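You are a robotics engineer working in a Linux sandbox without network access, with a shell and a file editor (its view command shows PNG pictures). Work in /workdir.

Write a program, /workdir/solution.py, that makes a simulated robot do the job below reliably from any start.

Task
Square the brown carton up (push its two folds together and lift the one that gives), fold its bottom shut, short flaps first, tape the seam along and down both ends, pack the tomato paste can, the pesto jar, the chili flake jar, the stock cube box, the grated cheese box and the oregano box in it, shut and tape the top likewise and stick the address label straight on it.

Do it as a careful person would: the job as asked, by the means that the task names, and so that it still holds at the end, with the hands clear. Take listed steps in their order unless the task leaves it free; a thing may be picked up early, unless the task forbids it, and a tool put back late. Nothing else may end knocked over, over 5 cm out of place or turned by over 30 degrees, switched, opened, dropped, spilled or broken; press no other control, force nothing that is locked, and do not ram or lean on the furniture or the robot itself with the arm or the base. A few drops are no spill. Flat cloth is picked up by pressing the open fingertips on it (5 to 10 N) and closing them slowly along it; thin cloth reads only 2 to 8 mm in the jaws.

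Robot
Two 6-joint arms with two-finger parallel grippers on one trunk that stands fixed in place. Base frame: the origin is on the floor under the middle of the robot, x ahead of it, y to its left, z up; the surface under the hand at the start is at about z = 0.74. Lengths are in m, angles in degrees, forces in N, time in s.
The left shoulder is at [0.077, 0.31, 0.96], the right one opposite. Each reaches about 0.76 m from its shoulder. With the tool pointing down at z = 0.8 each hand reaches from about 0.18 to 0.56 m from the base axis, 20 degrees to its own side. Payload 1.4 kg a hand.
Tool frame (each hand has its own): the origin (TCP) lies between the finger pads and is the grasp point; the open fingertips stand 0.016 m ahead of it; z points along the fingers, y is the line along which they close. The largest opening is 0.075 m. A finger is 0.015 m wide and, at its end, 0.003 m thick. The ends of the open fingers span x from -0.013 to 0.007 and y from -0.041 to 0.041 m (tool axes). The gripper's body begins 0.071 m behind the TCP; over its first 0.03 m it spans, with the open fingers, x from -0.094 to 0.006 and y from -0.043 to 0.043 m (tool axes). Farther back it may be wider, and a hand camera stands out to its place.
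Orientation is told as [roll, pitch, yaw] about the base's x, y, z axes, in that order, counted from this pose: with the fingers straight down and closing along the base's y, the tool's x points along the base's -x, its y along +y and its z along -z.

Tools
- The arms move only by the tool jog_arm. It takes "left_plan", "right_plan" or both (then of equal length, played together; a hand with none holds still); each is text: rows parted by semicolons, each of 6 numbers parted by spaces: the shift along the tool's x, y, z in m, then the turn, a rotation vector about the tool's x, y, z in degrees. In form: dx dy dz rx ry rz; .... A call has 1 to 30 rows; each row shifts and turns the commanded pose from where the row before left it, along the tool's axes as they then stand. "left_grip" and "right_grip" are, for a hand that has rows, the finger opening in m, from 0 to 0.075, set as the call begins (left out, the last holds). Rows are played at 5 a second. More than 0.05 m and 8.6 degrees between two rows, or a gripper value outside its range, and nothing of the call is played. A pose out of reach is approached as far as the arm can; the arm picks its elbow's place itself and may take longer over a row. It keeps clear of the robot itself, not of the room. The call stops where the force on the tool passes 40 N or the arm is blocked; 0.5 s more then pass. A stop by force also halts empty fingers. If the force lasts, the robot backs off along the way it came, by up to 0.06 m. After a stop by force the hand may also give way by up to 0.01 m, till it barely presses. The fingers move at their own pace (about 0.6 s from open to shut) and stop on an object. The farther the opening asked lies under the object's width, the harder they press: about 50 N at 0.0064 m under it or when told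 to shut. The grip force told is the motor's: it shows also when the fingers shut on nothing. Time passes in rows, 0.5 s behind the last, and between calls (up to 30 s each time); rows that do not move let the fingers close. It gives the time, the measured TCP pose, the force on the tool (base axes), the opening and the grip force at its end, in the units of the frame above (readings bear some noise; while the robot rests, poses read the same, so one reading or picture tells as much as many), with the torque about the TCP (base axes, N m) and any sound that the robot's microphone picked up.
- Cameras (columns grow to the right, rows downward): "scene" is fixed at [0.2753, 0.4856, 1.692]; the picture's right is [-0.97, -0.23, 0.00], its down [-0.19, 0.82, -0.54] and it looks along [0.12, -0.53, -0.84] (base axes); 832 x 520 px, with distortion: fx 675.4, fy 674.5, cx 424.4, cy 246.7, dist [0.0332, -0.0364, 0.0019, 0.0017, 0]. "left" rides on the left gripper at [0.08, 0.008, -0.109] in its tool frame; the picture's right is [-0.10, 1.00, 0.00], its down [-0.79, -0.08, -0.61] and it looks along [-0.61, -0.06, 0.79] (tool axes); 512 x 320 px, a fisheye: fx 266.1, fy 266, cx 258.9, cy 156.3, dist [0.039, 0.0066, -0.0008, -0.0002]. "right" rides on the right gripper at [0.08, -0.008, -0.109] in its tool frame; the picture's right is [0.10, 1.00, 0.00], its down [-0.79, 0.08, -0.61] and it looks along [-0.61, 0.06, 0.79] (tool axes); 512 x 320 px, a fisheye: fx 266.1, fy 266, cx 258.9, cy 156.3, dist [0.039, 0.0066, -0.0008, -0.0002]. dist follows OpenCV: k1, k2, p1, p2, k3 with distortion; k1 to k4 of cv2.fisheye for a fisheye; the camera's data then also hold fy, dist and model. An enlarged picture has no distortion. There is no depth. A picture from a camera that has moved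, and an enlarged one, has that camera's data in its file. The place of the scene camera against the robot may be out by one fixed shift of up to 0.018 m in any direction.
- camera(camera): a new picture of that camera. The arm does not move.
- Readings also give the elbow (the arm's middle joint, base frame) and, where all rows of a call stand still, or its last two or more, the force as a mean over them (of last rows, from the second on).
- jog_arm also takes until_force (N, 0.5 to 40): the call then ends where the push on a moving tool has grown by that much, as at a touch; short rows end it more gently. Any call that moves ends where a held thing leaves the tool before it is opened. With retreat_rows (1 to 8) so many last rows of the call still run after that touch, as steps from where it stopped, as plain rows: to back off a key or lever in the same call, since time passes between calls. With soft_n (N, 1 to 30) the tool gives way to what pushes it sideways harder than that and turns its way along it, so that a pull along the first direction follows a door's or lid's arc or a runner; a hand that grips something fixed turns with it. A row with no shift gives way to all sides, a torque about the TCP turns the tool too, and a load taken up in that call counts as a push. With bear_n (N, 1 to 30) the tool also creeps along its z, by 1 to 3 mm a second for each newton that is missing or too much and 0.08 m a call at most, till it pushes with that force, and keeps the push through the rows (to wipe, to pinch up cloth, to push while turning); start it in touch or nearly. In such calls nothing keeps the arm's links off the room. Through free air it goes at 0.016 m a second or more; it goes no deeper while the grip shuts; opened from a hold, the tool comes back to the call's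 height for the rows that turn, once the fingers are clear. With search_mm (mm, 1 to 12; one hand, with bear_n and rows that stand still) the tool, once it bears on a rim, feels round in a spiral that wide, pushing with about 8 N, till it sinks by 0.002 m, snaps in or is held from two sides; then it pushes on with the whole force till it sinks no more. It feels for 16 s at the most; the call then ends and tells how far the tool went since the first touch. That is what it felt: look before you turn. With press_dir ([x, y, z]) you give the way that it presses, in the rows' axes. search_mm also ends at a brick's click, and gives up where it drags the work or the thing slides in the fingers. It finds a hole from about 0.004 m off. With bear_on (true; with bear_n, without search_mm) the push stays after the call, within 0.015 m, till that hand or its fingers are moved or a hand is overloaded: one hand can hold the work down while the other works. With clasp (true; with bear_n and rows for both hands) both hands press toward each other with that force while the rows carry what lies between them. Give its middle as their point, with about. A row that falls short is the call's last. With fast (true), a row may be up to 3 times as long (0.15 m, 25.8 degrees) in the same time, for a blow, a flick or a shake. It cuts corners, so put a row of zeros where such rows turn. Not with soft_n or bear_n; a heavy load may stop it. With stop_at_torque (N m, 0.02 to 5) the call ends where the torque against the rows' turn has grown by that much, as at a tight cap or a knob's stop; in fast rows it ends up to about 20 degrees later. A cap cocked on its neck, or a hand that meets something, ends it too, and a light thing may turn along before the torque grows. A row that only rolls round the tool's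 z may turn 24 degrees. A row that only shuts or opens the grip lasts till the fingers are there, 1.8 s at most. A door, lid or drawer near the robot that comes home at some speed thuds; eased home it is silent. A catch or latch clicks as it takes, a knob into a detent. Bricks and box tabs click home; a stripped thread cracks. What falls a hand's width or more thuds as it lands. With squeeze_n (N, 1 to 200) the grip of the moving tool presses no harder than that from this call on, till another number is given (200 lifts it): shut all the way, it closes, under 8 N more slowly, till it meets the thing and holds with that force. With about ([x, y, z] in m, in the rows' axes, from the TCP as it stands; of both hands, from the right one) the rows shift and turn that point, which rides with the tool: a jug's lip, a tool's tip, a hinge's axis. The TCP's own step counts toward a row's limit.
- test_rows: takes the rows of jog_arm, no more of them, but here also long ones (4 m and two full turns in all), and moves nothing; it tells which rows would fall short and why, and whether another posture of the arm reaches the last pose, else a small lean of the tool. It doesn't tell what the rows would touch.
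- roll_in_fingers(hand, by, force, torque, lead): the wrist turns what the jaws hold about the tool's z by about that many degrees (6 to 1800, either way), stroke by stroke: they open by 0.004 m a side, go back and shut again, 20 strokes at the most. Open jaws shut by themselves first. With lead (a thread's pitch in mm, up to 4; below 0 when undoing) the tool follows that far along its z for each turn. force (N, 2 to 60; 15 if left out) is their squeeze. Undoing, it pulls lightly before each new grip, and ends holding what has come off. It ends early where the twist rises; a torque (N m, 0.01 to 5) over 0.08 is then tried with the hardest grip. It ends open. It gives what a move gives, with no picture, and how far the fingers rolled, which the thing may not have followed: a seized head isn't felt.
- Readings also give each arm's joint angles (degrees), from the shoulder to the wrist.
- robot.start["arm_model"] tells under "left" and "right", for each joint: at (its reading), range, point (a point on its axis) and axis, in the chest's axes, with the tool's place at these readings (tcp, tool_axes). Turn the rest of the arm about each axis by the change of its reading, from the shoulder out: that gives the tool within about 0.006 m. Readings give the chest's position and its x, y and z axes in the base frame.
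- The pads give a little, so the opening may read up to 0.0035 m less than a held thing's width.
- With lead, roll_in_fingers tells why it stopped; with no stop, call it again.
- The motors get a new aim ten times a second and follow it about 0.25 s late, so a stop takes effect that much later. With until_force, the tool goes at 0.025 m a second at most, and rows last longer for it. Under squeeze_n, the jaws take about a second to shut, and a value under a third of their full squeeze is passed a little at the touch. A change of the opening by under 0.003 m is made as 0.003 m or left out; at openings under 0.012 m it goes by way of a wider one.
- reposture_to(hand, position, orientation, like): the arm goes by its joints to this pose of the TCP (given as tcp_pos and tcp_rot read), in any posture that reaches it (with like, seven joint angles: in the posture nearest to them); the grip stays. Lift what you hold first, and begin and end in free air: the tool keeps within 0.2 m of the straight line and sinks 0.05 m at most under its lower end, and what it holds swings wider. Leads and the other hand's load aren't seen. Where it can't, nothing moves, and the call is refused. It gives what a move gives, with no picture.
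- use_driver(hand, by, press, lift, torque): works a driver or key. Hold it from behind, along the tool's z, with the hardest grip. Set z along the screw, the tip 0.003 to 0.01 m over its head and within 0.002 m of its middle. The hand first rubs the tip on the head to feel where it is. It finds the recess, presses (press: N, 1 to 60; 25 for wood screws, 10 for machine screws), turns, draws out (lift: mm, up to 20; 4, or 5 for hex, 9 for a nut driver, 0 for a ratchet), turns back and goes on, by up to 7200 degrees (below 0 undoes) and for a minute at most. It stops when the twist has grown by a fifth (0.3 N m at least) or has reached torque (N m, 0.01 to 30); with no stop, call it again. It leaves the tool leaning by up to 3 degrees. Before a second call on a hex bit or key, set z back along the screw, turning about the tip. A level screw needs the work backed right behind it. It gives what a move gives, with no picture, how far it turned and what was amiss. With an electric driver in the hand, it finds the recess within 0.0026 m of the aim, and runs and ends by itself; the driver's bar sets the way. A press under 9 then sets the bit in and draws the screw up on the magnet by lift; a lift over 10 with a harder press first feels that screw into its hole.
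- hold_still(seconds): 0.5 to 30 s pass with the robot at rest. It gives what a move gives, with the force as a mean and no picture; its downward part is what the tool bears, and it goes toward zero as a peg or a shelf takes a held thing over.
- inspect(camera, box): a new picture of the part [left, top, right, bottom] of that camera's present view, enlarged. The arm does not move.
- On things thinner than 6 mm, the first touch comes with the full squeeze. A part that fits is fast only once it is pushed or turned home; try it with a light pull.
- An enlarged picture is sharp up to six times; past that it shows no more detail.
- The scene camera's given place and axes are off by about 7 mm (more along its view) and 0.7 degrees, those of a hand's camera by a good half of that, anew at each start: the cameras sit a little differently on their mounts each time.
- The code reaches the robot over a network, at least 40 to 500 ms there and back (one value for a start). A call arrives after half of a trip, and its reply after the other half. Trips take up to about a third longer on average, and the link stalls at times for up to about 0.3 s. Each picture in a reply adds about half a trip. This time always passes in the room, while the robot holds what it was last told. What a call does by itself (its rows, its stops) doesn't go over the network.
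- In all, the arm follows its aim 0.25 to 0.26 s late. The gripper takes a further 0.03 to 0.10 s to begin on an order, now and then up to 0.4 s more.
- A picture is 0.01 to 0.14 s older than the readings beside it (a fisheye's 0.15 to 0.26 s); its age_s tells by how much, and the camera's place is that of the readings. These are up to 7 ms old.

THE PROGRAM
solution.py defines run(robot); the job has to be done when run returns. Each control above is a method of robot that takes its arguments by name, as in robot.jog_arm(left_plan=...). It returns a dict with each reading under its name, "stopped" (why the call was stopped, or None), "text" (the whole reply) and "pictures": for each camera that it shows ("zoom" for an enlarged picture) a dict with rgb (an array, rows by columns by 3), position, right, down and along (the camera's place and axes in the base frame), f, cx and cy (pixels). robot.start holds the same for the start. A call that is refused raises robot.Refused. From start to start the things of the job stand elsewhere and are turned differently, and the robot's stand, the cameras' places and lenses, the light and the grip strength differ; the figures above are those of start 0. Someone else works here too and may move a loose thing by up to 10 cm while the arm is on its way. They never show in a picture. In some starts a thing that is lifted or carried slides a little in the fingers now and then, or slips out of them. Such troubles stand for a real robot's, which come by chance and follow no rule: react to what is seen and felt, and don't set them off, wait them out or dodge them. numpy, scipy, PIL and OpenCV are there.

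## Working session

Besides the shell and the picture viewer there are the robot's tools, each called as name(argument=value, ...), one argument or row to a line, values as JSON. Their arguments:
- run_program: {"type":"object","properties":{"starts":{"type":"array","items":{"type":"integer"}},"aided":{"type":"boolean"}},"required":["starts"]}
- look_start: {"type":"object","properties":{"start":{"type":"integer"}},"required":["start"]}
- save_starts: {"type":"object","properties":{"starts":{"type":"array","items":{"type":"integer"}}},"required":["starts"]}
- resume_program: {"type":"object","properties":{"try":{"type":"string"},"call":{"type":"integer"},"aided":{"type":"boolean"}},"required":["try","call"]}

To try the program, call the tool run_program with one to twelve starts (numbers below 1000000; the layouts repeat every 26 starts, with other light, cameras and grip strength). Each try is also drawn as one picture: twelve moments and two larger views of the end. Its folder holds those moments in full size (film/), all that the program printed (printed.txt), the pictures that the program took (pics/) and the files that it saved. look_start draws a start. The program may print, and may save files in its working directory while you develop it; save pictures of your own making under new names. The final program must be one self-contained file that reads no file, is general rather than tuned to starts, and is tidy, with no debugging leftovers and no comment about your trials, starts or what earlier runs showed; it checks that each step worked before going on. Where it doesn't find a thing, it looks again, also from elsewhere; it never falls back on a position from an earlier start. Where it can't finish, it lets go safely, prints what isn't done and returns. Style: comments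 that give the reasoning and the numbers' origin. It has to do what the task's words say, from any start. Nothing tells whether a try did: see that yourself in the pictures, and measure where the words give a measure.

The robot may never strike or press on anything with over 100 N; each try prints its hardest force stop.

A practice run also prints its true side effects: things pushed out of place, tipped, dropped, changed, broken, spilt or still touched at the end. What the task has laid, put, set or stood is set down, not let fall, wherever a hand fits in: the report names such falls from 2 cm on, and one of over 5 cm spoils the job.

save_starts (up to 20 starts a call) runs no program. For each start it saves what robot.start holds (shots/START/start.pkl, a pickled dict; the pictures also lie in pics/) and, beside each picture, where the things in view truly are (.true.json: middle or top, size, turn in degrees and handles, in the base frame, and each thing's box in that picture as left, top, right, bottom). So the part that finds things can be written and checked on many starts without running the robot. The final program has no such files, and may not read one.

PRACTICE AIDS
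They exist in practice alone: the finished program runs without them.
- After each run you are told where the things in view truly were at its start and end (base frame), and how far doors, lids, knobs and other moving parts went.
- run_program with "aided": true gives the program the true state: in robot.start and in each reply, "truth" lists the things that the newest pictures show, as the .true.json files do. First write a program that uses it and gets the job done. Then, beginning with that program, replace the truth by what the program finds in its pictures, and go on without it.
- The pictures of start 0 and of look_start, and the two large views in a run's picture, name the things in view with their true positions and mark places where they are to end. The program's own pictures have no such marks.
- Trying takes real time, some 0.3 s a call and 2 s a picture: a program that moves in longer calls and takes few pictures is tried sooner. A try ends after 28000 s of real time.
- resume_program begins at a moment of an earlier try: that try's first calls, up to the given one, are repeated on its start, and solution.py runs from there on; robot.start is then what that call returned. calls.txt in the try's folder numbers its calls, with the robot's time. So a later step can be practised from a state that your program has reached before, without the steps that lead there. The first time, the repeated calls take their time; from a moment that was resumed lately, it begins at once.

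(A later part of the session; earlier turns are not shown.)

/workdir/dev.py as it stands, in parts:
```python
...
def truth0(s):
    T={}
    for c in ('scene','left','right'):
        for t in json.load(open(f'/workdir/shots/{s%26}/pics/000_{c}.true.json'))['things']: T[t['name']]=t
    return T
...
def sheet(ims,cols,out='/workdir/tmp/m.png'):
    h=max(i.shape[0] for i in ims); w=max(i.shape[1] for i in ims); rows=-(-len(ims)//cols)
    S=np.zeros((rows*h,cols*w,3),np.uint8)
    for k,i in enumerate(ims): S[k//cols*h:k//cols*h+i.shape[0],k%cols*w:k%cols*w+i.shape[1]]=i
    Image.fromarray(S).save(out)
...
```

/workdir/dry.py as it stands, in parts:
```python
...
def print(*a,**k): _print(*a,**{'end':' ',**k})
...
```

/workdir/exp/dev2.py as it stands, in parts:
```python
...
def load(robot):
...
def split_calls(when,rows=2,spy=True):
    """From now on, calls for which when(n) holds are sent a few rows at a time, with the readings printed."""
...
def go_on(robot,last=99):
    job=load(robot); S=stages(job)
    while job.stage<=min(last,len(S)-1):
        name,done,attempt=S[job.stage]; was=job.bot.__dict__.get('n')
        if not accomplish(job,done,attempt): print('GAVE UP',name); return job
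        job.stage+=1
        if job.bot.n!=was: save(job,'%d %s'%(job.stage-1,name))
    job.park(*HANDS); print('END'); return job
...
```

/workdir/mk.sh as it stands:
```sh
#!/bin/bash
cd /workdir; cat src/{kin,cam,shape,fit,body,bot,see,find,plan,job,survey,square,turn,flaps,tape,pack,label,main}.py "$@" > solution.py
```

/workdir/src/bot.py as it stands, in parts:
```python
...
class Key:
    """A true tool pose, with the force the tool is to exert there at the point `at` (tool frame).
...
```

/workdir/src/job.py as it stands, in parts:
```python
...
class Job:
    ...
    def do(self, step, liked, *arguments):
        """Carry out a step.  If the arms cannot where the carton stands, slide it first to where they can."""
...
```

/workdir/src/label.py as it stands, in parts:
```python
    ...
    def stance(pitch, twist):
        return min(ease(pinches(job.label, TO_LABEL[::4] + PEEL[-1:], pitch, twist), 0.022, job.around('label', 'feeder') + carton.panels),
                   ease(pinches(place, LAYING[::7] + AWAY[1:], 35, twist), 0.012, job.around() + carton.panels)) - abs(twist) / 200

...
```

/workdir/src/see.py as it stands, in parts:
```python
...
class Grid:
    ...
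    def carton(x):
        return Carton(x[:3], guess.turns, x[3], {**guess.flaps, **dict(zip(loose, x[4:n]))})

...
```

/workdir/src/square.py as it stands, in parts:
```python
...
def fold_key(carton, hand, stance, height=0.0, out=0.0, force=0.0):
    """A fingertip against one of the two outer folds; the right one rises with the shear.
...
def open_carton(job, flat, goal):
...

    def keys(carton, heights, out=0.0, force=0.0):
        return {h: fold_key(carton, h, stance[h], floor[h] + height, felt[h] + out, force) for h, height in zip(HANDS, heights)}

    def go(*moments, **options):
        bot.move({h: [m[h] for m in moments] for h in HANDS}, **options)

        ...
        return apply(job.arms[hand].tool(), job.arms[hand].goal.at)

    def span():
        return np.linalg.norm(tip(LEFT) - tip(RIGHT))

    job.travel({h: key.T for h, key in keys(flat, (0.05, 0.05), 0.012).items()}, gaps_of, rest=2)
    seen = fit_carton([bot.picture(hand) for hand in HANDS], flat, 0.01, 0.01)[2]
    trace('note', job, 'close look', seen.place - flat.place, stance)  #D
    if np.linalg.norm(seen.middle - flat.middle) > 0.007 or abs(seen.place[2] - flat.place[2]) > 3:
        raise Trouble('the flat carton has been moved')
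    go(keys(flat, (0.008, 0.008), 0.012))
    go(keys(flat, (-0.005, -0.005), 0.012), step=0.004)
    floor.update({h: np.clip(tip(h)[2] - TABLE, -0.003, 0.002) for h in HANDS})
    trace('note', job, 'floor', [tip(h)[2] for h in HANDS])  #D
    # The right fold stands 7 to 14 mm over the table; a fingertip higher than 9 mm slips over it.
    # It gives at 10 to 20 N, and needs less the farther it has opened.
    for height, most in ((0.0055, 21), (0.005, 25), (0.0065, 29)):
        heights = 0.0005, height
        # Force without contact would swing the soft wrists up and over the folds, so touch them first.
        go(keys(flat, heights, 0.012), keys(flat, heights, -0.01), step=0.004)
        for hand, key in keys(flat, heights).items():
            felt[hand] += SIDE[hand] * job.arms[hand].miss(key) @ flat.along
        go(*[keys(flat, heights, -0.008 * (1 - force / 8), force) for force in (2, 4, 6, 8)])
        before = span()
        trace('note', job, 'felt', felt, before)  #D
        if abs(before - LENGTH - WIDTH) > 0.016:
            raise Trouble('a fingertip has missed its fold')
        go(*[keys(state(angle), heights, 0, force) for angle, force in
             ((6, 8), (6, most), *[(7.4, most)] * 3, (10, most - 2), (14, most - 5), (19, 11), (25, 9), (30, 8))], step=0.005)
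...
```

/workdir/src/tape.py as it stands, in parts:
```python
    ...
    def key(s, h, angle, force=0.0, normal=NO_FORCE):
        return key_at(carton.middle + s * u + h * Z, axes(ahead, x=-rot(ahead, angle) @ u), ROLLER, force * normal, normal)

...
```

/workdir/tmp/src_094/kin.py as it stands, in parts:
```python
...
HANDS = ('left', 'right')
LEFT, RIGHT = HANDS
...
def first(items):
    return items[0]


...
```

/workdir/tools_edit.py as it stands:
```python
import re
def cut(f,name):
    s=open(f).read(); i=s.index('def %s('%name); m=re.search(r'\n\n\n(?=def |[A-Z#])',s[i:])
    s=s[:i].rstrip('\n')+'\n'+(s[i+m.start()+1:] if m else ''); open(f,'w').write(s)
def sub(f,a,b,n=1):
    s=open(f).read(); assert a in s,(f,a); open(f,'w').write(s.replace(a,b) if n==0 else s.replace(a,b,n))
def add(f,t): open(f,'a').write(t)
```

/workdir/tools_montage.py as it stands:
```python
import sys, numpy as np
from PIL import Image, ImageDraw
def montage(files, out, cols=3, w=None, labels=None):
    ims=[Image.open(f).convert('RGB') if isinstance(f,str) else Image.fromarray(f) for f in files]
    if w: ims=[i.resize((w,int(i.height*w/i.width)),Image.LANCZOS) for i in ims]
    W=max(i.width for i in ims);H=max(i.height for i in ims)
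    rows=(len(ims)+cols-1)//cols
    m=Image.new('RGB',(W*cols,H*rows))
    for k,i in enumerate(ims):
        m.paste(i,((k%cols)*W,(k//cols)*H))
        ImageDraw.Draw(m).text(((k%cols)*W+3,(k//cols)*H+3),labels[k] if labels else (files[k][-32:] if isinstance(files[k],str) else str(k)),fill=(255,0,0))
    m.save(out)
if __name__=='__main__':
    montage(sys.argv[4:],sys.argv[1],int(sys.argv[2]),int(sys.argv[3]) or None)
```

```bash
cd /workdir && cat > tmp/e.py <<'EOF'
from tools_edit import *
f='src/square.py'
sub(f,"""    if np.linalg.norm(seen.middle - flat.middle) > 0.007 or abs(seen.place[2] - flat.place[2]) > 3:""",
"""    if np.any(np.abs(np.array([flat.along, flat.across]) @ (seen.middle - flat.middle)) > (0.007, 0.02)) or abs(seen.place[2] - flat.place[2]) > 3:""")
EOF
python3 tmp/e.py; cat > exp/t3.py <<'EOF'
@guarded
def run(robot):
    split_calls(lambda b: 57<=b.n<75, rows=1, spy=False)
    job=load(robot); job.do(opening,[(0.5,job.carton.place[1],0)])
EOF
./mk.sh exp/dev2.py exp/t3.py; grep -o "== 0.*" runs/100_start67/out.txt runs/100_start68/out.txt; sed -n '/== 0/,/== 1/p' runs/100_start68/out.txt | tail -n +2 | cut -c1-200;  sed -n '/== 4/,/== 5/p' runs/100_start68/out.txt | cut -c1-200
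```

```text
runs/100_start67/out.txt:== 0 find the things: call 53 t 112 cpu 31
runs/100_start68/out.txt:== 0 find the things: call 52 t 107 cpu 23
52 opening (0.494,-0.119,-11) 0
52 slide (0.49,-0.108,-12) 0.9
64 LOOK95 114,114 k0 494,-116,-10 sh2 0,-0,0,1/1,0,-0,1 
64 opening (0.494,-0.116,-9.97) 0.0529
64 slide (0.49,-0.108,-12) 0.9
76 LOOK96 118,117 k0 493,-110,-11 sh2 0,-1,0,1/2,0,-0,0 
76 opening (0.493,-0.11,-11.1) 0.9
79 close look (-0.00177,0.00104,-0.03) {(20,10) (12,40)}
   STOP 81 stopped in row 4 (right hand): the force on the tool passed its limit 
     l 4 rows; aims 15,64,59,42,69,5 15,64,59,41,69,5 15,64,59,41,69,5 read 15,64,0,58,42,68,5 tcp 538,103,762 F 0,1,4 from 15,63,59,43,69,5
     r 4 rows; aims -3,28,139,-29,82,7 -3,28,139,-29,82,7 -3,29,139,-30,82,7 read -3,28,0,139,-29,82,8 tcp 446,-291,765 F -2,1,5 from -3,26,139,-27,82,7
Backing off: stopped in row 4 (right hand): the force on the tool passed its limit at 43 N (the readings are from after the stop); the commanded pose is now the measured one
95 LOOK96 124,-42 k0 492,-108,-11 sh3 -0,0,-1,2/0,0,0,0 
95 opening (0.492,-0.108,-11.4) 0.9
98 close look (-0.00262,0.000247,0.00531) {(20,10) (12,40)}
100 floor (0.741,0.742)
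102 felt {-0.00365 -0.00212} 0.403
103 gave 0.0113
114 LOOK86 94,-80 k0 492,-109,-12 sh89 -0,0,-4,3/0,0,0,2 
== 1 open the carton: call 114 t 237 cpu 42
== 4 fold the short bottom flaps: call 166 t 420 cpu 123
166 fold (0.427,-0.0583,1.52) -0.136
166 slide (0.45,-0.12,36) 0.778
170 felt {-0.00346 -0.00331}
   STOP 174 stopped in row 3 (left hand): the force on the tool passed its limit a
     l 4 rows; aims 39,13,135,-20,87,92 39,13,135,-16,88,91 39,12,137,-16,87,91 read 39,13,0,135,-16,88,91 tcp 366,-17,882 F 0,-1,0 from 39,13,135,-23,87,92
     r 4 rows; aims -12,48,87,29,24,16 -12,48,87,27,26,16 -13,49,84,29,26,15 read -12,48,0,87,26,27,16 tcp 520,-242,861 F 2,-2,-1 from -11,48,87,31,23,17
Backing off: stopped in row 3 (left hand): the force on the tool passed its limit at 40 N (the readings are from after the stop); the commanded pose is now the measured one
188 LOOK91 110,116 k1 443,-126,32 sh92 1,85,1,88/1,2,2,-0 
188 fold (0.442,-0.126,31.2) 0.793
208 LOOK88 98,-2 k1 443,-118,33 sh91 52,86,54,88/-1,2,4,-0 | TRUE k1 438,-119,34 sh91 53,88,53,88/-1,2,4,-0 t0
== 5 fold the long bottom flaps: call 208 t 496 cpu 134
```

```bash
cd /workdir && grep -n "Q_LOW\|Q_HIGH" src/kin.py | head -4; grep -n "def joint_margin" -A4 src/kin.py; for f in runs/0[6-9]*/out.txt runs/1*/out.txt; do grep -A2 "STOP.*force" $f | grep -v Backing | awk -v f=${f:5:11} '/STOP/{h=($7=="(left")?"l":"r"; n=$2} $1==h{for(i=1;i<=NF;i++) if($i=="read") print f,n,h,$(i+1)}'; done
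```

```text
103:Q_LOW = vec(-148, -88, 2, -88, 2, -118)
104:Q_HIGH = vec(173, 118, 175, 88, 178, 118)
157:    return np.minimum(np.minimum(q - Q_LOW, Q_HIGH - q).min(-1), 500 * stretch - 1)
153:def joint_margin(q):
154-    """Degrees left to the nearest joint limit; each 2 mm that the arm can still stretch count as one."""
155-    bend = np.radians(q[..., 2]) - FOREARM_BEND
156-    stretch = np.sign(bend) * (UPPER_ARM + FOREARM) * (1 - np.cos(bend / 2))
157-    return np.minimum(np.minimum(q - Q_LOW, Q_HIGH - q).min(-1), 500 * stretch - 1)
096_start55 733 r 1,35,0,124,-37,106,77
096_start58 641 r -1,31,0,143,-55,112,92
100_start67 74 l 17,30,0,135,-33,92,20
100_start67 109 l 17,30,0,136,-34,92,20
100_start68 81 r -3,28,0,139,-29,82,8
100_start68 174 l 39,13,0,135,-16,88,91
```

```bash
cd /workdir && cat src/turn.py
```

```text
# By the way the carton rests: how far above its middle the fingertips take it to slide it, and their squeeze.
SLIDES = {1: (-0.02, 8), 2: (-0.03, 10), 3: (0.0, 14)}


def clasp(job, carton, frames, spot, squeeze):
    """Take the end walls between the fingertips, at `spot` from the middle, and lead the carton through the poses."""
    bot, keys = job.bot, {}
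    yield job.room(carton, frames[1:]) + 0.5
    held = spot @ carton.T[:3, :3]
    boxes = [carton_panels(T, carton.shear, carton.flaps) for T in frames]
    for hand in (RIGHT, LEFT):
        touches = [Touch(apply(T, held + SIDE[hand] * HALF[0] * X), -SIDE[hand] * T[:3, 0], -SIDE[hand] * squeeze * T[:3, 0],
                         panels, T[:3, :3] @ frames[0][:3, :3].T) for T, panels in zip(frames, boxes)]
        # Fingers that point straight at a wall skid off it; slanted by 42 degrees or more they hold.
        keys[hand], merit = fingertip_keys(job.arms[hand], touches, job.around(), (0.0, 0.3, 0.6), slant=(42, 90))
        yield merit
    yield
    out = {h: SIDE[h] * carton.along for h in HANDS}
    job.travel({h: eased(keys[h][0], 0.016 * out[h]).T for h in HANDS}, {h: 0.0 for h in HANDS})
    # The walls lean by some millimetres, so close in till the two tips together lag behind their aims.
    for depth in np.arange(0.0, 0.025, 0.005):
        bot.move({h: [eased(keys[h][0], -depth * out[h])] for h in HANDS}, step=0.005)
        felt = {h: job.arms[h].miss(keys[h][0]) @ out[h] for h in HANDS}
        if sum(felt.values()) + 2 * depth > 0.007:
            break
    else:
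        raise Trouble('the fingertips met no carton')
    trace('note', job, 'felt', felt)  #D
    keys = {h: [Key(shifted(k.T, felt[h] * SIDE[h] * T[:3, 0]), k.force, k.at) for k, T in zip(keys[h], frames)] for h in HANDS}
    bot.move({h: keys[h][:1] for h in HANDS})
    for i in range(1, len(frames), 4):
        bot.move({h: keys[h][i:i + 4] for h in HANDS}, step=0.012, turn=4)
        trace('spy', job)  #D
        tips = [apply(job.arms[h].tool(), keys[h][0].at) for h in HANDS]
        if np.linalg.norm(tips[0] - tips[1]) < LENGTH - 0.03:
            raise Trouble('the carton has slipped from the fingertips')
    bot.move({h: [eased(keys[h][-1]), eased(keys[h][-1], 0.016 * SIDE[h] * frames[-1][:3, 0])] for h in HANDS}, step=0.008)


def flap_grip(panels, hand, end, slant, aside):
    """A key that pinches a short flap `aside` from the middle of its edge, the fingers slanted within its plane."""
    F = panels[3 * WALLS.index(hand) + (3 + end) // 2][0]
    normal = -SIDE[hand] * end * F[:3, 1]
    return key_at(apply(F, (SIDE[hand] * aside, 0, FLAP / 2 - 0.019)), rot(normal, -slant) @ axes(-F[:3, 2], y=normal), TIP)


def drawn_back(key):
    return eased(key, -0.036 * key.T[:3, 2])


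def pinch_keys(job, hand, end, moments):
    """The best pinch to keep while the panels go through these moments: its merit and its keys."""
    arm, best = job.arms[hand], (-9.0, None)
    grips = list(itertools.product(range(-30, 49, 6), (-0.045, -0.02, 0.02, 0.045)))
    for grip in sorted(grips, key=lambda grip: -arm.margin(flap_grip(moments[2], hand, end, *grip))):
        keys = [flap_grip(panels, hand, end, *grip) for panels in moments]
        probes = list(zip([drawn_back(keys[0]), drawn_back(keys[-1])] + keys[::2], [moments[0], moments[-1]] + moments[::2]))
        merit = 1.0
        for key, panels in probes:
            merit = min(merit, arm.margin(key) / 13)
            if merit > best[0]:
                merit = min(merit, clearance(arm.balls(key.T, 0.03), panels + job.around()) / 0.008)
            if merit <= best[0]:
                break
        best = max(best, (merit, keys), key=first)
        if merit == 1:
            break
    return best


def by_flaps(job, carton, goal):
    """Carry the empty carton by its open short flaps, tipping it if the goal says so, and twist it square.

    Squeezed from outside, a carton with its bottom open would fold up.  The wrists cannot follow a quarter
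    turn, so it goes in three stages, between which it rests on an edge and the hands take a new hold in turn.
    One hand is enough for a stage that the other cannot reach.
    """
    bot, tilt = job.bot, 90 * (goal.turns - carton.turns)
    end, stages = BOTTOM if carton.turns < 2 else TOP, []

    def state(share, lift):
        there = carton.at(carton.place + share * (goal.place - carton.place))
        T = turned(there.T, there.along, share * tilt, there.middle)
        # Twisted to 93 degrees, the walls spring back to square.
        shear = carton.shear + share * (93 - carton.shear) * carton.limp
        lowest = min(apply(F, half * CORNERS)[:, 2].min() for F, half in carton_panels(T, shear, carton.flaps))
        T = shifted(T, (TABLE + lift - lowest) * Z)
        return T, carton_panels(T, shear, carton.flaps)

    for low, high in ((0, 1 / 3), (1 / 3, 2 / 3), (2 / 3, 1)) if tilt else ((0, 1),):
        frames, moments = map(list, zip(*(state(low + (high - low) * share, lift) for share, lift
                                          in ((0, 0), (0.1, 0.014), (0.5, 0.014), (0.97, 0.014), (1, 0)))))
        yield job.room(carton, frames[1:]) + 0.5
        pinches = {hand: pinch_keys(job, hand, end, moments) for hand in HANDS}
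        merits = sorted(merit for merit, _ in pinches.values())
        yield merits[0] if high == 1 else merits[1]
        enough = merits[0] if high == 1 else min(merits[1], 0.8)
        stages.append(({hand: keys for hand, (merit, keys) in pinches.items() if merit >= enough}, moments[0]))
    yield

    def let_go(hands):
        bot.move({h: [job.arms[h].goal] for h in hands}, {h: 0.03 for h in hands}, rest=3)
        bot.move({h: [drawn_back(job.arms[h].goal)] for h in hands}, step=0.012)

    holding = []
    for keys, panels in stages:
        for hand in sorted(HANDS, key=lambda h: (h not in keys, h in holding)):
            if hand in holding:
                let_go([hand])
            if hand not in keys:
                bot.travel({hand: parked(hand)}, job.around() + panels)
                continue
            bot.travel({hand: drawn_back(keys[hand][0]).T}, job.around() + panels, {hand: 0.03})
            bot.move({hand: keys[hand][:1]}, step=0.01)
            bot.move({hand: keys[hand][:1]}, {hand: 0.0}, rest=4)
            trace('note', job, 'pinch', hand, 1000 * job.arms[hand].gap, 1000 * job.arms[hand].miss())  #D
        holding = list(keys)
        bot.move({h: keys[h][1:] for h in holding}, step=0.012, turn=4)
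        trace('spy', job)  #D
    let_go(holding)


def slide(job, carton, goal):
    if carton.shear < 45:
        return drag(job, carton, goal)
    if carton.limp:
        return by_flaps(job, carton, goal)
    height, squeeze = SLIDES[carton.turns]
    return clasp(job, carton, [blend(carton.T, goal.T, s) for s in np.linspace(0, 1, 6)], height * Z, squeeze)


def tumble(job, carton, goal):
    """Tip the carton a quarter turn away from the robot.

    The tips take it behind its middle.  As they rise, its weight turns it between them with its far lower
    edge trailing on the table; that edge swings through under the tips, and as they sink again it takes
    the carton the rest of the way.
    """
    T, u, ahead = carton.T, carton.along, carton.across
    edge = vec(*carton.place[:2], TABLE) + ahead * ((carton.corners - carton.middle) @ ahead).max()
    spot = 0.005 * Z - 0.052 * ahead
    held, lever = spot @ T[:3, :3], edge - carton.middle - spot
    over = math.degrees(math.atan2(lever @ ahead, -lever[2]))

    def tipped(tilt, share=1.0):
        return turned(turned(T, u, tilt, edge), Z, share * (goal.place[2] - carton.place[2]), edge)

    def landing(tilt):
        return shifted(tipped(tilt), (goal.middle - tipped(90)[:3, 3]) * (1, 1, 0))

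    yield (apply(landing(90) @ inv(T), [edge + s * u for s in (-HALF[0], HALF[0])])[:, 0].min() - job.table_edge) / 0.01
    swung = min(90.0, over + 27)
    way = (apply(landing(swung), held) - carton.middle - spot) * (1, 1, 0)
    frames = []
    for tilt in np.linspace(0, over, 9):
        share = np.clip((tilt - 5) / (over - 5), 0, 1)
        F = tipped(tilt, share)
        frames.append(shifted(F, (carton.middle + spot - apply(F, held)) * (1, 1, 0) + share * (way + 0.007 * Z)))
    frames.append(shifted(landing(swung), apply(frames[-1], held) - apply(landing(swung), held)))
    frames += [landing(tilt) for tilt in np.linspace(swung, 90, 1 + int((95 - swung) / 6))]
    yield from clasp(job, carton, frames + [shifted(frames[-1], -0.002 * Z)], spot, 14)


def tip_over(job, carton, liked):
    """Turn the carton a quarter turn away from the robot and set it down near one of the liked places."""
    if carton.turns == 1:
        # Its trailing edge lets a tumbling carton be steered only so far.
        liked = [np.r_[place[0], carton.place[1:] + np.clip(place[1:] - carton.place[1:], (-0.05, -12), (0.05, 12))] for place in liked]
    way = tumble if carton.turns == 1 else by_flaps
    if way is by_flaps:
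        yield rate(itertools.islice(by_flaps(job, carton, carton.at(carton.place, 1)), 2))
    merit, goal, step = best_of(((goal, way(job, carton, goal)) for goal in job.places(liked, 1)), 6)
    yield merit
    yield
    trace('note', job, 'tumble', carton.place, goal.place, merit)  #D
    job.expect(step, goal, carton.at((carton.place + goal.place) / 2), carton)


def turn_on(job, liked):
    starts = [(0.44, -0.08, 0)] if job.carton.turns == 1 else [(0.51, job.carton.place[1], 0)]
    job.do(tip_over, starts, np.array(liked, float))


def twist_square(job, carton):
    step = by_flaps(job, carton, carton)
    yield rate(step)
    yield
    job.expect(step, carton.sheared(90.0), carton)
```

```bash
cd /workdir && cat > tmp/e.py <<'EOF'
from tools_edit import *
f='src/square.py'
sub(f,"""    go(keys(flat, (-0.005, -0.005), 0.012), step=0.004)
""","""    # Along its fingers a hand is stiff, up to 10 N a millimetre; so it is the wrists that press the tips down.
    go({h: Key(key.T, -4 * Z, key.at) for h, key in keys(flat, (-0.002, -0.002), 0.014).items()}, step=0.004)
""")
sub(f,"""        # Force without contact would swing the soft wrists up and over the folds, so touch them first.
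        go(keys(flat, heights, 0.012), keys(flat, heights, -0.01), step=0.004)
""","""        # Force without contact would swing the soft wrists up and over the folds, so touch them first.
        go(keys(flat, (0.002, height), 0.012), keys(flat, heights, -0.01), step=0.004)
""")
sub(f,"""    def keys(carton, heights, out=0.0, force=0.0):
        return {h: fold_key(carton, h, stance[h], floor[h] + height, felt[h] + out, force) for h, height in zip(HANDS, heights)}
""","""    def keys(carton, heights, out=0.0, force=0.0):
        \"\"\"A tilted finger that is held back by its fold sinks by a third of that; the left would jam on the table.\"\"\"
        return {h: fold_key(carton, h, stance[h], floor[h] + height - min(out, 0) / 3 * (h == LEFT), felt[h] + out, force)
                for h, height in zip(HANDS, heights)}
""")
EOF
python3 tmp/e.py; cat > exp/t3.py <<'EOF'
@guarded
def run(robot): go_on(robot,1)
EOF
./mk.sh exp/dev2.py exp/t3.py; ls runs/100_start60/pics | tail -42 | grep png | tr '\n' ' '; grep -n "camera" runs/100_start60/calls.txt | awk -F: '$1>380 && $1<425' | cut -d' ' -f1 | tr '\n' ' '; grep -c camera runs/100_start60/calls.txt; cat dev.py | head -50
```

```text
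487_left.png 490_left.png 492_left.png 494_left.png 496_left.png 498_left.png 500_left.png 503_left.png 515_left.png 516_right.png 518_left.png 521_left.png 524_left.png 527_left.png 539_left.png 540_right.png 542_left.png 544_left.png 547_left.png 549_left.png 552_left.png 383:383 386:386 402:402 413:413 414:414 416:416 419:419 422:422 110
import sys, os, json, pickle, glob
sys.path.insert(0,'/workdir')
exec(open('/workdir/src/kin.py').read()); exec(open('/workdir/src/cam.py').read())
for _f in ('shape','fit','body','bot','see','find'): exec(open(f'/workdir/src/{_f}.py').read())
from PIL import Image, ImageDraw
from tools_montage import montage
np.set_printoptions(precision=4,suppress=True,linewidth=170)
def loadview(f):
    d=json.load(open(f[:-4]+'.json')); d['rgb']=np.array(Image.open(f).convert('RGB')); return View(d)
def q6(r,h):
    q=r[h+'_joint angles']; return np.array(q[:2]+q[3:])
def truth0(s):
    T={}
    for c in ('scene','left','right'):
        for t in json.load(open(f'/workdir/shots/{s%26}/pics/000_{c}.true.json'))['things']: T[t['name']]=t
    return T
def last(n=1):
    return sorted(glob.glob('/workdir/runs/*'),key=lambda f:int(os.path.basename(f).split('_')[0]))[-n]

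def overlay(V,cam,boxes,scale=1):
    im=cv2.resize(V.rgb,None,fx=scale,fy=scale,interpolation=cv2.INTER_CUBIC).copy()
    o,l,px,n=outline(V,cam,boxes,0.005)
    for p in px: cv2.circle(im,tuple(np.rint((p+0.5)*scale-0.5).astype(int)),1,(0,255,0),-1)
    return im
def sheet(ims,cols,out='/workdir/tmp/m.png'):
    h=max(i.shape[0] for i in ims); w=max(i.shape[1] for i in ims); rows=-(-len(ims)//cols)
    S=np.zeros((rows*h,cols*w,3),np.uint8)
    for k,i in enumerate(ims): S[k//cols*h:k//cols*h+i.shape[0],k%cols*w:k%cols*w+i.shape[1]]=i
    Image.fromarray(S).save(out)
CAL={**pickle.load(open('/workdir/tmp/cal_a.pkl','rb')),**pickle.load(open('/workdir/tmp/cal_b.pkl','rb'))}
def views_of(n):
    d=glob.glob('/workdir/runs/07[89]_start%d'%n)[0]; out={}; arms={}
    for h in HANDS: A=arms[h]=Arm.__new__(Arm); A.hand=h; A.error,A.mount=CAL[n][h]
    for k,vs in pickle.load(open(d+'/views.pkl','rb')).items():
        out[k]=[]
        for a in vs:
            V=View.__new__(View); V.__dict__.update(a); V.screens=[]; V.smooth=cv2.GaussianBlur(V.rgb.astype(np.float32),(0,0),0.7); out[k].append(V)
            if V.hand:
                V.old=V.T; V.T=arms[V.hand].camera(V.q)
                if k.endswith('zoom'): W=out[k[:-5]][-1]; V.T=W.T@inv(W.old)@V.old
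    return out,json.load(open(d+'/truth.json'))
DATA=[n for n in range(25) if n not in (7,23,14,24)]
def kept(run,n):
    f=glob.glob('/workdir/runs/%s*/views_%04d_*.pkl'%(run,n))[0]; vs,T=pickle.load(open(f,'rb')); out=[]
    for a in vs:
        V=View.__new__(View); V.__dict__.update(a); V.screens=[]; V.smooth=cv2.GaussianBlur(V.rgb.astype(np.float32),(0,0),0.7); out.append(V)
    return out,T
```

```bash
cd /workdir && cat >> dev.py <<'EOF'
def pics(run):
    """call number -> picture file"""
    d=glob.glob('/workdir/runs/%s*'%run)[0]; fs=[f for f in sorted(glob.glob(d+'/pics/*.png'),key=lambda f:int(os.path.basename(f).split('_')[0])) if not os.path.basename(f).startswith('000')]
    calls=[int(l.split()[0]) for l in open(d+'/calls.txt') if l.split()[-1] in ('camera','inspect')]
    return dict(zip(calls[-len(fs):],fs))
def show(run,calls,cols=3,scale=1):
    P=pics(run); sheet([cv2.resize(np.array(Image.open(P[c]).convert('RGB')),None,fx=scale,fy=scale,interpolation=cv2.INTER_AREA if scale<1 else cv2.INTER_CUBIC) for c in calls],cols)
EOF
python3 -c "
from dev import *
show('100_start60',[383,386,402,416,419,422])"
```

```text
(no output)
```

View /workdir/tmp/m.png

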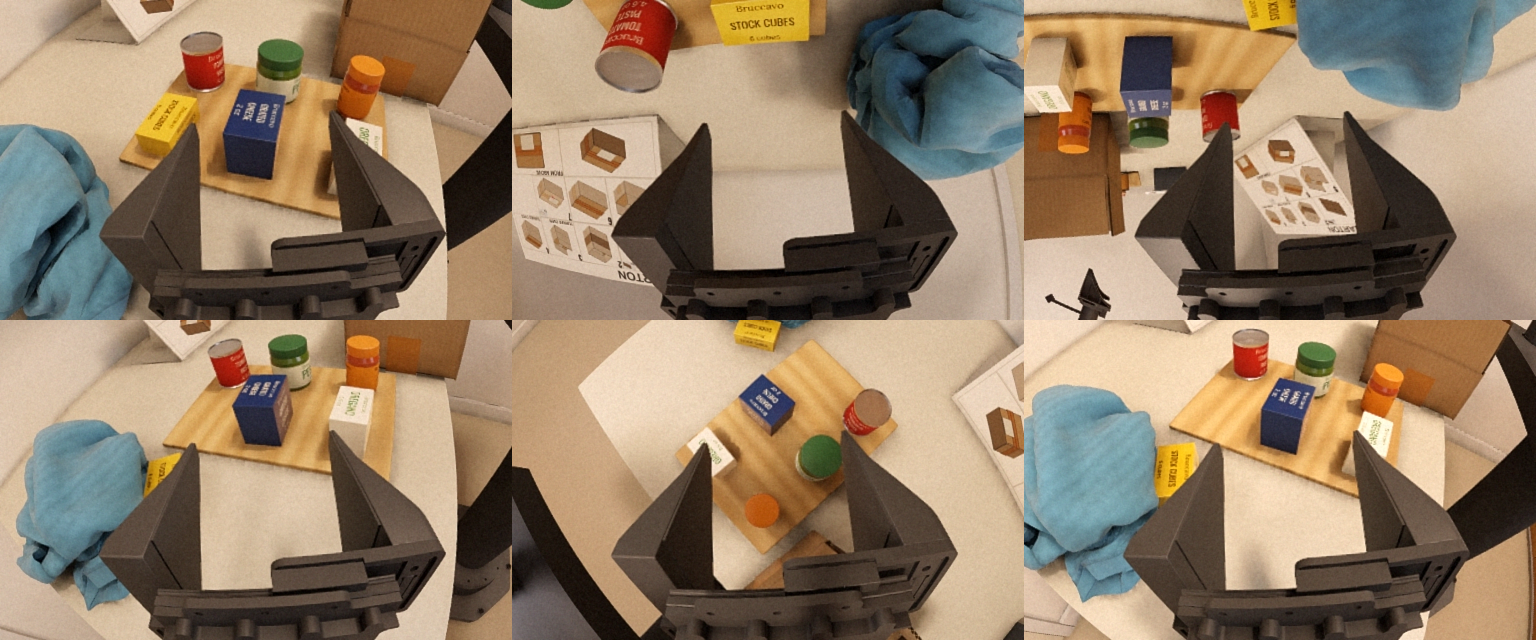

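```bash
cd /workdir && python3 -c "
from dev import *
import collections
skip=('carton','jar','can','box','board','tape','label','card')
for s in range(25):
    try: T=truth0(s)
    except Exception as e: print(s,'none'); continue
    gb=T.get('goods board'); 
    print(s,'board',np.round(gb['centre'][:2],2) if gb else None,'|',' '.join('%s %s %s'%(n[:14],np.round(t['centre'][:2],2),np.round(t.get('size',[0]),2)) for n,t in T.items() if not any(k in n for k in skip)))
"; cat src/survey.py | sed -n '55,90p'
```

```text
0 board None | 
1 board None | 
2 board None | 
3 board None | 
4 board None | 
5 board None | 
6 board [0.41 0.33] | 
7 board None | 
8 board None | 
9 board [0.46 0.27] | 
10 board [0.44 0.34] | 
11 board None | 
12 board [0.46 0.32] | 
13 board None | 
14 board None | 
15 board [0.49 0.31] | 
16 board [0.48 0.25] | 
17 board None | 
18 board None | 
19 board [0.56 0.31] | 
20 board None | 
21 board None | 
22 board None | 
23 board [0.36 0.34] | 
24 board [0.42 0.26] | 


def survey(job):
    """Calibrate the arms and find all that matters on the table."""
    earlier = calibrate_arms(job)
    views = {}
    for hand, low, high in ((RIGHT, (0.25, -0.72), (0.7, -0.25)), (LEFT, (0.28, 0.08), (0.72, 0.48))):
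        views[hand] = [v for v in earlier if v.hand == hand]
        views[hand] += job.look(hand, area(low, high, TABLE + 0.05), 4, distance=0.33)
        job.park(hand)
    both = views[LEFT] + views[RIGHT]
    # The table's edge runs across in front of the robot, and the card leans back from its foot 0.5 m behind that.
    job.table_edge = job.seek(LEFT, 'edge of the table', both, [part(0, 0, TABLE, 0, 0.9)], (0.15, -0.12), (0.42, -0.08))[0, 3]
    foot = job.seek(LEFT, 'instruction card', both, [part(0, 0, TABLE + 0.002, 0, 0.42)],
                    (job.table_edge + 0.42, -0.3), (job.table_edge + 0.57, 0.2), range(-20, 21, 2), enough=0.45)
    job.things['card'] = foot @ pose(TABLE * Z, rot(Y, 25)) @ pose((0.02, 0, 0.15)), vec(0.02, 0.22, 0.15)
    job.park(LEFT)
    find_gun(job, views[RIGHT])
    find_label(job, views[RIGHT])
    find_board(job, RIGHT, 'gun board', views[RIGHT], (0.33, 0.15), apply(job.gun, (0.05, -0.016, 0))[:2], 0.11,
               yaw_of(job.gun) + np.arange(-32, 33, 4))
    T, half = job.things['gun board']
    job.things['wall'] = wall_at(min(-0.66, apply(T, half * CORNERS)[:, 1].min() - 0.05))
    job.park(RIGHT)
    find_goods(job, views[LEFT], (0.25, 0.0), (0.75, 0.55))
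    find_board(job, LEFT, 'goods board', views[LEFT], (0.29, 0.2), np.mean([job.things[n][0][:2, 3] for n in GOODS], 0), 0.05,
               range(-32, 33, 4))
    del job.things['clutter']
```

```bash
cd /workdir && python3 -c "
from dev import *
ims=[]
for s in range(25):
    f='/workdir/shots/%d/pics/000_scene.png'%s
    if not os.path.exists(f): print('no',s); continue
    im=np.array(Image.open(f).convert('RGB'))[0:400,40:800]; im=cv2.resize(im,None,fx=0.4,fy=0.4,interpolation=cv2.INTER_AREA); cv2.putText(im,str(s),(3,16),0,0.6,(255,0,0),2); ims.append(im)
sheet(ims,5)"
```

```text
(no output)
```

View /workdir/tmp/m.png

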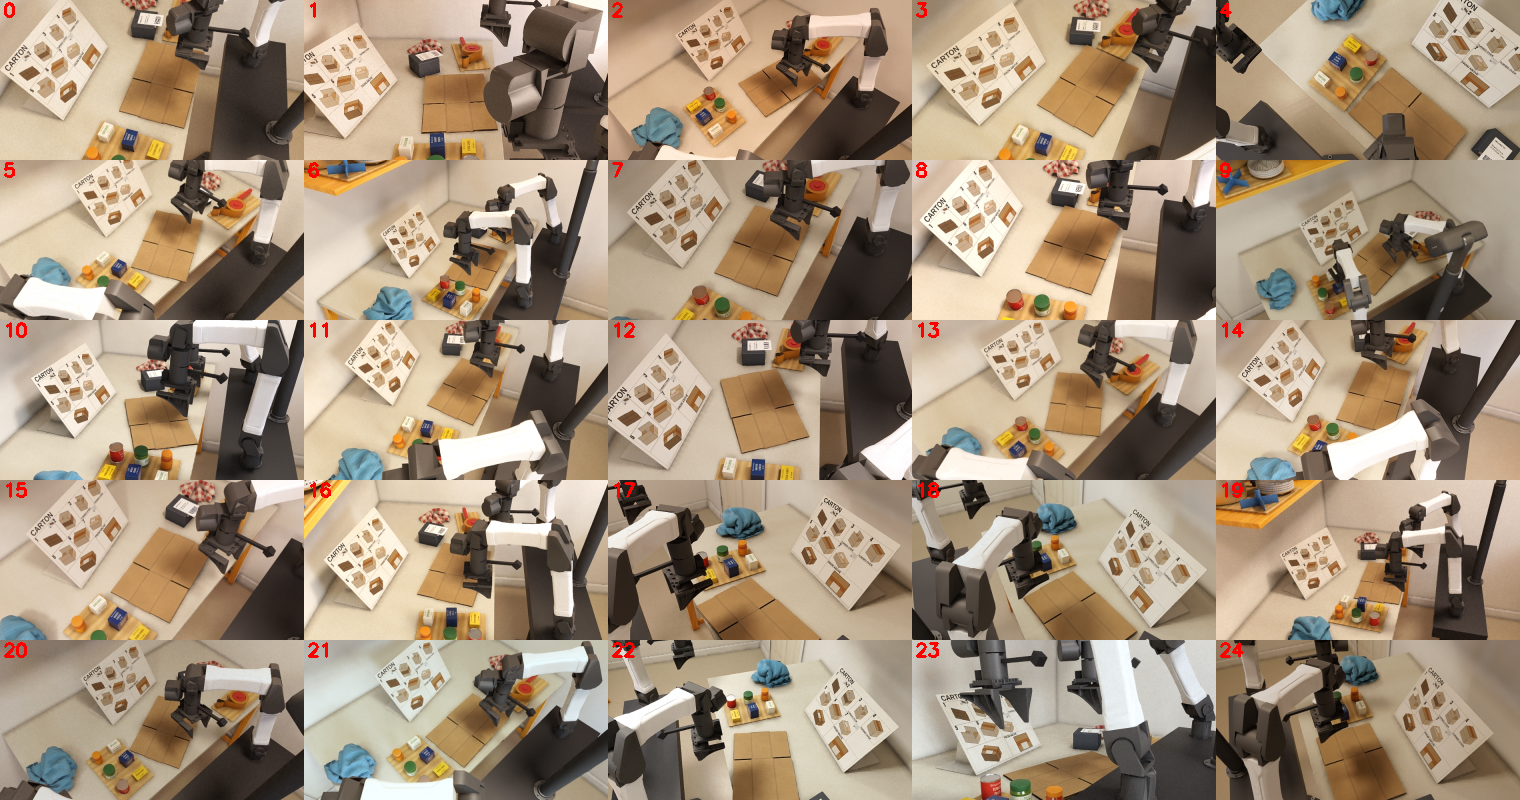

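```bash
cd /workdir && sed -n '/def hide/,$p' src/cam.py; sed -n '/^def ring/,$p' src/shape.py; sed -n '/^def vantage/,/^def [a-z_]*(/p' src/see.py; sed -n 1,60p dry.py; cat tmp/p2.py
```

```text
    def hide(self, balls):
        """Mark the pixels that these balls (the robot) may cover."""
        local = apply(inv(self.T), balls[:, :3])
        distance = np.linalg.norm(local, axis=1)
        seen = (local[:, 2] > 0.3 * distance) & (distance > balls[:, 3] + 0.06)
        for p, r, d in zip(self.project(balls[seen, :3]), balls[seen, 3], distance[seen]):
            cv2.circle(self.hidden, (int(p[0]), int(p[1])), int(self.f[0] * (r + 0.007) / d), 1, -1)

    def visible(self, pixels):
        u = np.clip(pixels[..., 0], 0, self.w - 1).astype(int)
        v = np.clip(pixels[..., 1], 0, self.h - 1).astype(int)
        return self.inside(pixels, 2) & (self.hidden[v, u] == 0)
    def shows(self, points):
        sight = points.reshape(-1, 3) - self.T[:3, 3]
        return self.visible(self.project(points)) & (ray_hits(self.T[:3, 3], sight, self.screens) > 1).reshape(points.shape[:-1])
def ring(half, spacing):
    """Points round the top of a solid, in its own frame, and their outward directions."""
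    if half[1] == 0:
        out = np.array([rot(Z, a)[:, 0] for a in np.arange(0, 360, math.degrees(spacing / half[0]))])
        return out * half[0] + half[2] * Z, out
    points, out = [], []
    for normal, along in ((X, Y), (-X, Y), (Y, X), (-Y, X)):
        steps = np.arange(spacing - along @ half, along @ half - spacing / 2, spacing)
        points += [(normal + Z) * half + s * along for s in steps]
        out += [normal] * len(steps)
    return np.array(points), np.array(out)


def rims(view, camera, solids):
    """Like outline, for the edges round the solids' tops."""
    rings = [ring(half, 0.004) for _, half in solids]
    owner = np.concatenate([np.full(len(points), i) for i, (points, _) in enumerate(rings)])
    local, out = (np.vstack(parts) for parts in zip(*rings))
    pixels = view.project(placed(solids, owner, local), camera)
    tangent = view.project(placed(solids, owner, local + 1e-3 * np.cross(Z, out)), camera) - pixels
    keep = view.visible(pixels)
    return owner[keep], local[keep], pixels[keep], unit(tangent[keep, ::-1] * [1, -1])


def yaw_of(T):
    return math.degrees(math.atan2(T[1, 0], T[0, 0]))
def vantage(arm, points, wanted, direction, distance, obstacles, avoid):
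    """The free pose that shows most of the wanted points, as nearly along that direction and from that far as can be."""
    target = wanted @ points / wanted.sum()
    T = lookouts(arm, target, direction, (0.75 * distance, 1.3 * distance), 60)
    cameras = T @ arm.mount
    local = (points - cameras[:, None, :3, 3]) @ cameras[:, :3, :3]
    shown = arm.lens.visible(arm.lens.project(local, np.eye(4))) @ wanted / wanted.sum()
    sight = target - cameras[:, :3, 3]
    merit = shown + unit(sight) @ unit(direction) - 0.5 * np.abs(np.linalg.norm(sight, axis=1) / distance - 1)
    merit -= np.abs(inverse(arm.hand, T) - arm.q).max(1) / 2000
    for i in np.argsort(-merit):
        if is_free(arm, T[i], obstacles, avoid):
            return T[i]
    raise Trouble('the %s hand finds no place to look from' % arm.hand)


def spread_out(hand, frames, count):
# dry run header: the real steps, routes and reach checks, with no robot and all sensing taken as fine
import re
_src=open('/workdir/off.py').read()
SENSED=['the fingertips met no carton','a fingertip has missed its fold','neither fold gives','the carton has slipped','the fingers have missed']
def _open(f):
    s=open(f).read()
    for m in SENSED: s=re.sub(r"raise Trouble\('%s.*"%m,'pass',s)
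    return s
exec(_src.replace("compile(open(f'/workdir/src/{_f}.py').read()","compile(_open(f'/workdir/src/{_f}.py')"))
def _follow(self,aims,grips=None,*a,**k):
    for h,g in (grips or {}).items(): self.arms[h].grip=self.arms[h].gap=g
    for h,q in aims.items(): self.arms[h].aim=q[-1]
    self.n=getattr(self,'n',0)+1
Bot.follow=_follow; Bot.wait=lambda s,t:None; Bot.picture=lambda s,*a:type("V",(),{})()
_tool=Arm.tool
Arm.tool=lambda self,q=None,error=None: self.goal.T if q is None and hasattr(self,'goal') else _tool(self,q,error)
Arm.holds=lambda s,w:True
def fit_carton(views,guess,*a): return 99,0.9,guess
find_gun=find_label=find_goods=lambda *a:None
def glance(views,name,solid,reach): return solid[0]
def label_near(views,edge,*a): return 1,edge
def find(*a): return 1,None
_look=Job.look
Job.look=lambda s,h,p,count=1,*a,**k:_look(s,h,p,1,*a,**k)
_play=Bot.follow
def _f2(self,aims,grips=None,*a,**k):
    _play(self,aims,grips)
    for h,g in (grips or {}).items():
        if g==0 and k.get('squeeze_n'): self.arms[h].gap=0.022 if h==RIGHT else 0.045
Bot.follow=_f2
NOTE={'slide','tumble'}
def trace(what,job,*a):
    if what=='note' and a[0]=='restage': print('RS',a[1][:4],'%.1f %.1f;'%a[2:]); return
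    if what=='note' and a[0] in('over','label seen'): return
    if what=='note' and (a[0] in NOTE or len(a)==3 and isinstance(a[2],float) and np.shape(a[1])==(3,)):
        print(*['(%d,%d,%d)'%tuple(np.rint(x*[100,100,1])) if isinstance(x,np.ndarray) else '%.2f'%x if isinstance(x,float) else x[:6] for x in (a[0],a[-2],a[-1])],end='; ')
_print=print
def print(*a,**k): _print(*a,**{'end':' ',**k})
def through(job,a=1,b=99):
    job.bot.robot.Refused=KeyError; del_=job.things.pop('clutter',None)
    for i,(name,done,attempt) in list(enumerate(stages(job)))[a:b+1]:
        if not accomplish(job,done,attempt): print('GAVE UP',name); return
def dry(steps,layouts=None):
    for n in (layouts or [int(a) for a in sys.argv[2:]] or LAY)[int(sys.argv[1])::2]:
        job=lay(n); t0=time.time(); print(n)
        for h,arm in job.arms.items(): arm.goal=Key(parked(h))
        try: steps(job)
        except Trouble as t: print('TROUBLE',t)
        except Exception: import traceback; print(' | '.join(l.strip()[:110] for l in traceback.format_exc().splitlines() if '^' not in l)[-330:])
        print('%.0fs'%(time.time()-t0),end='\n',flush=True)
import pickle,glob,types
class _U(pickle.Unpickler):
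    def persistent_load(self,p): return globals()[p[2:]]
def ck(run,stage):
    for f in glob.glob('/workdir/runs/%s/ck_*.pkl'%run):
        job=_U(open(f,'rb')).load()
        if job.stage==stage:
            job.bot.robot=types.SimpleNamespace(Refused=KeyError); job.__dict__.setdefault('taken',None); return job
exec(open('/workdir/dry.py').read())
_route=Bot.route
def route(self,hand,goal,obstacles,room,grip=None):
    t=time.time(); w=_route(self,hand,goal,obstacles,room,grip); t=time.time()-t
    if t>1.5: print('{%.0fs %s}'%(t,w and len(w)))
    pass; arm=self.arms[hand]
    if w is None:
        print('\nNOWAY',hand,'margin %.1f'%arm.margin(goal),'q',np.rint(arm.command(Key(goal))),'from',np.round(arm.goal.T[:3,3],2),np.rint(arm.command(arm.goal)),'m %.1f'%arm.margin(arm.goal.T))
        for T in (arm.goal.T,goal):
            b=arm.balls(T,max(arm.gap,grip or 0)); print('[%.3f %.3f %.3f]'%(clearance(b,obstacles),apart(b,self.arms[OTHER[hand]].balls()),body_room(b)))
    return w
Bot.route=route
for run,st in [('096_start57',6),('096_start54',6),('096_start55',2),('096_start56',8),('096_start55',16)][int(sys.argv[1])::2]:
    print('\n0',run); through(ck(run,st),st,st)
```

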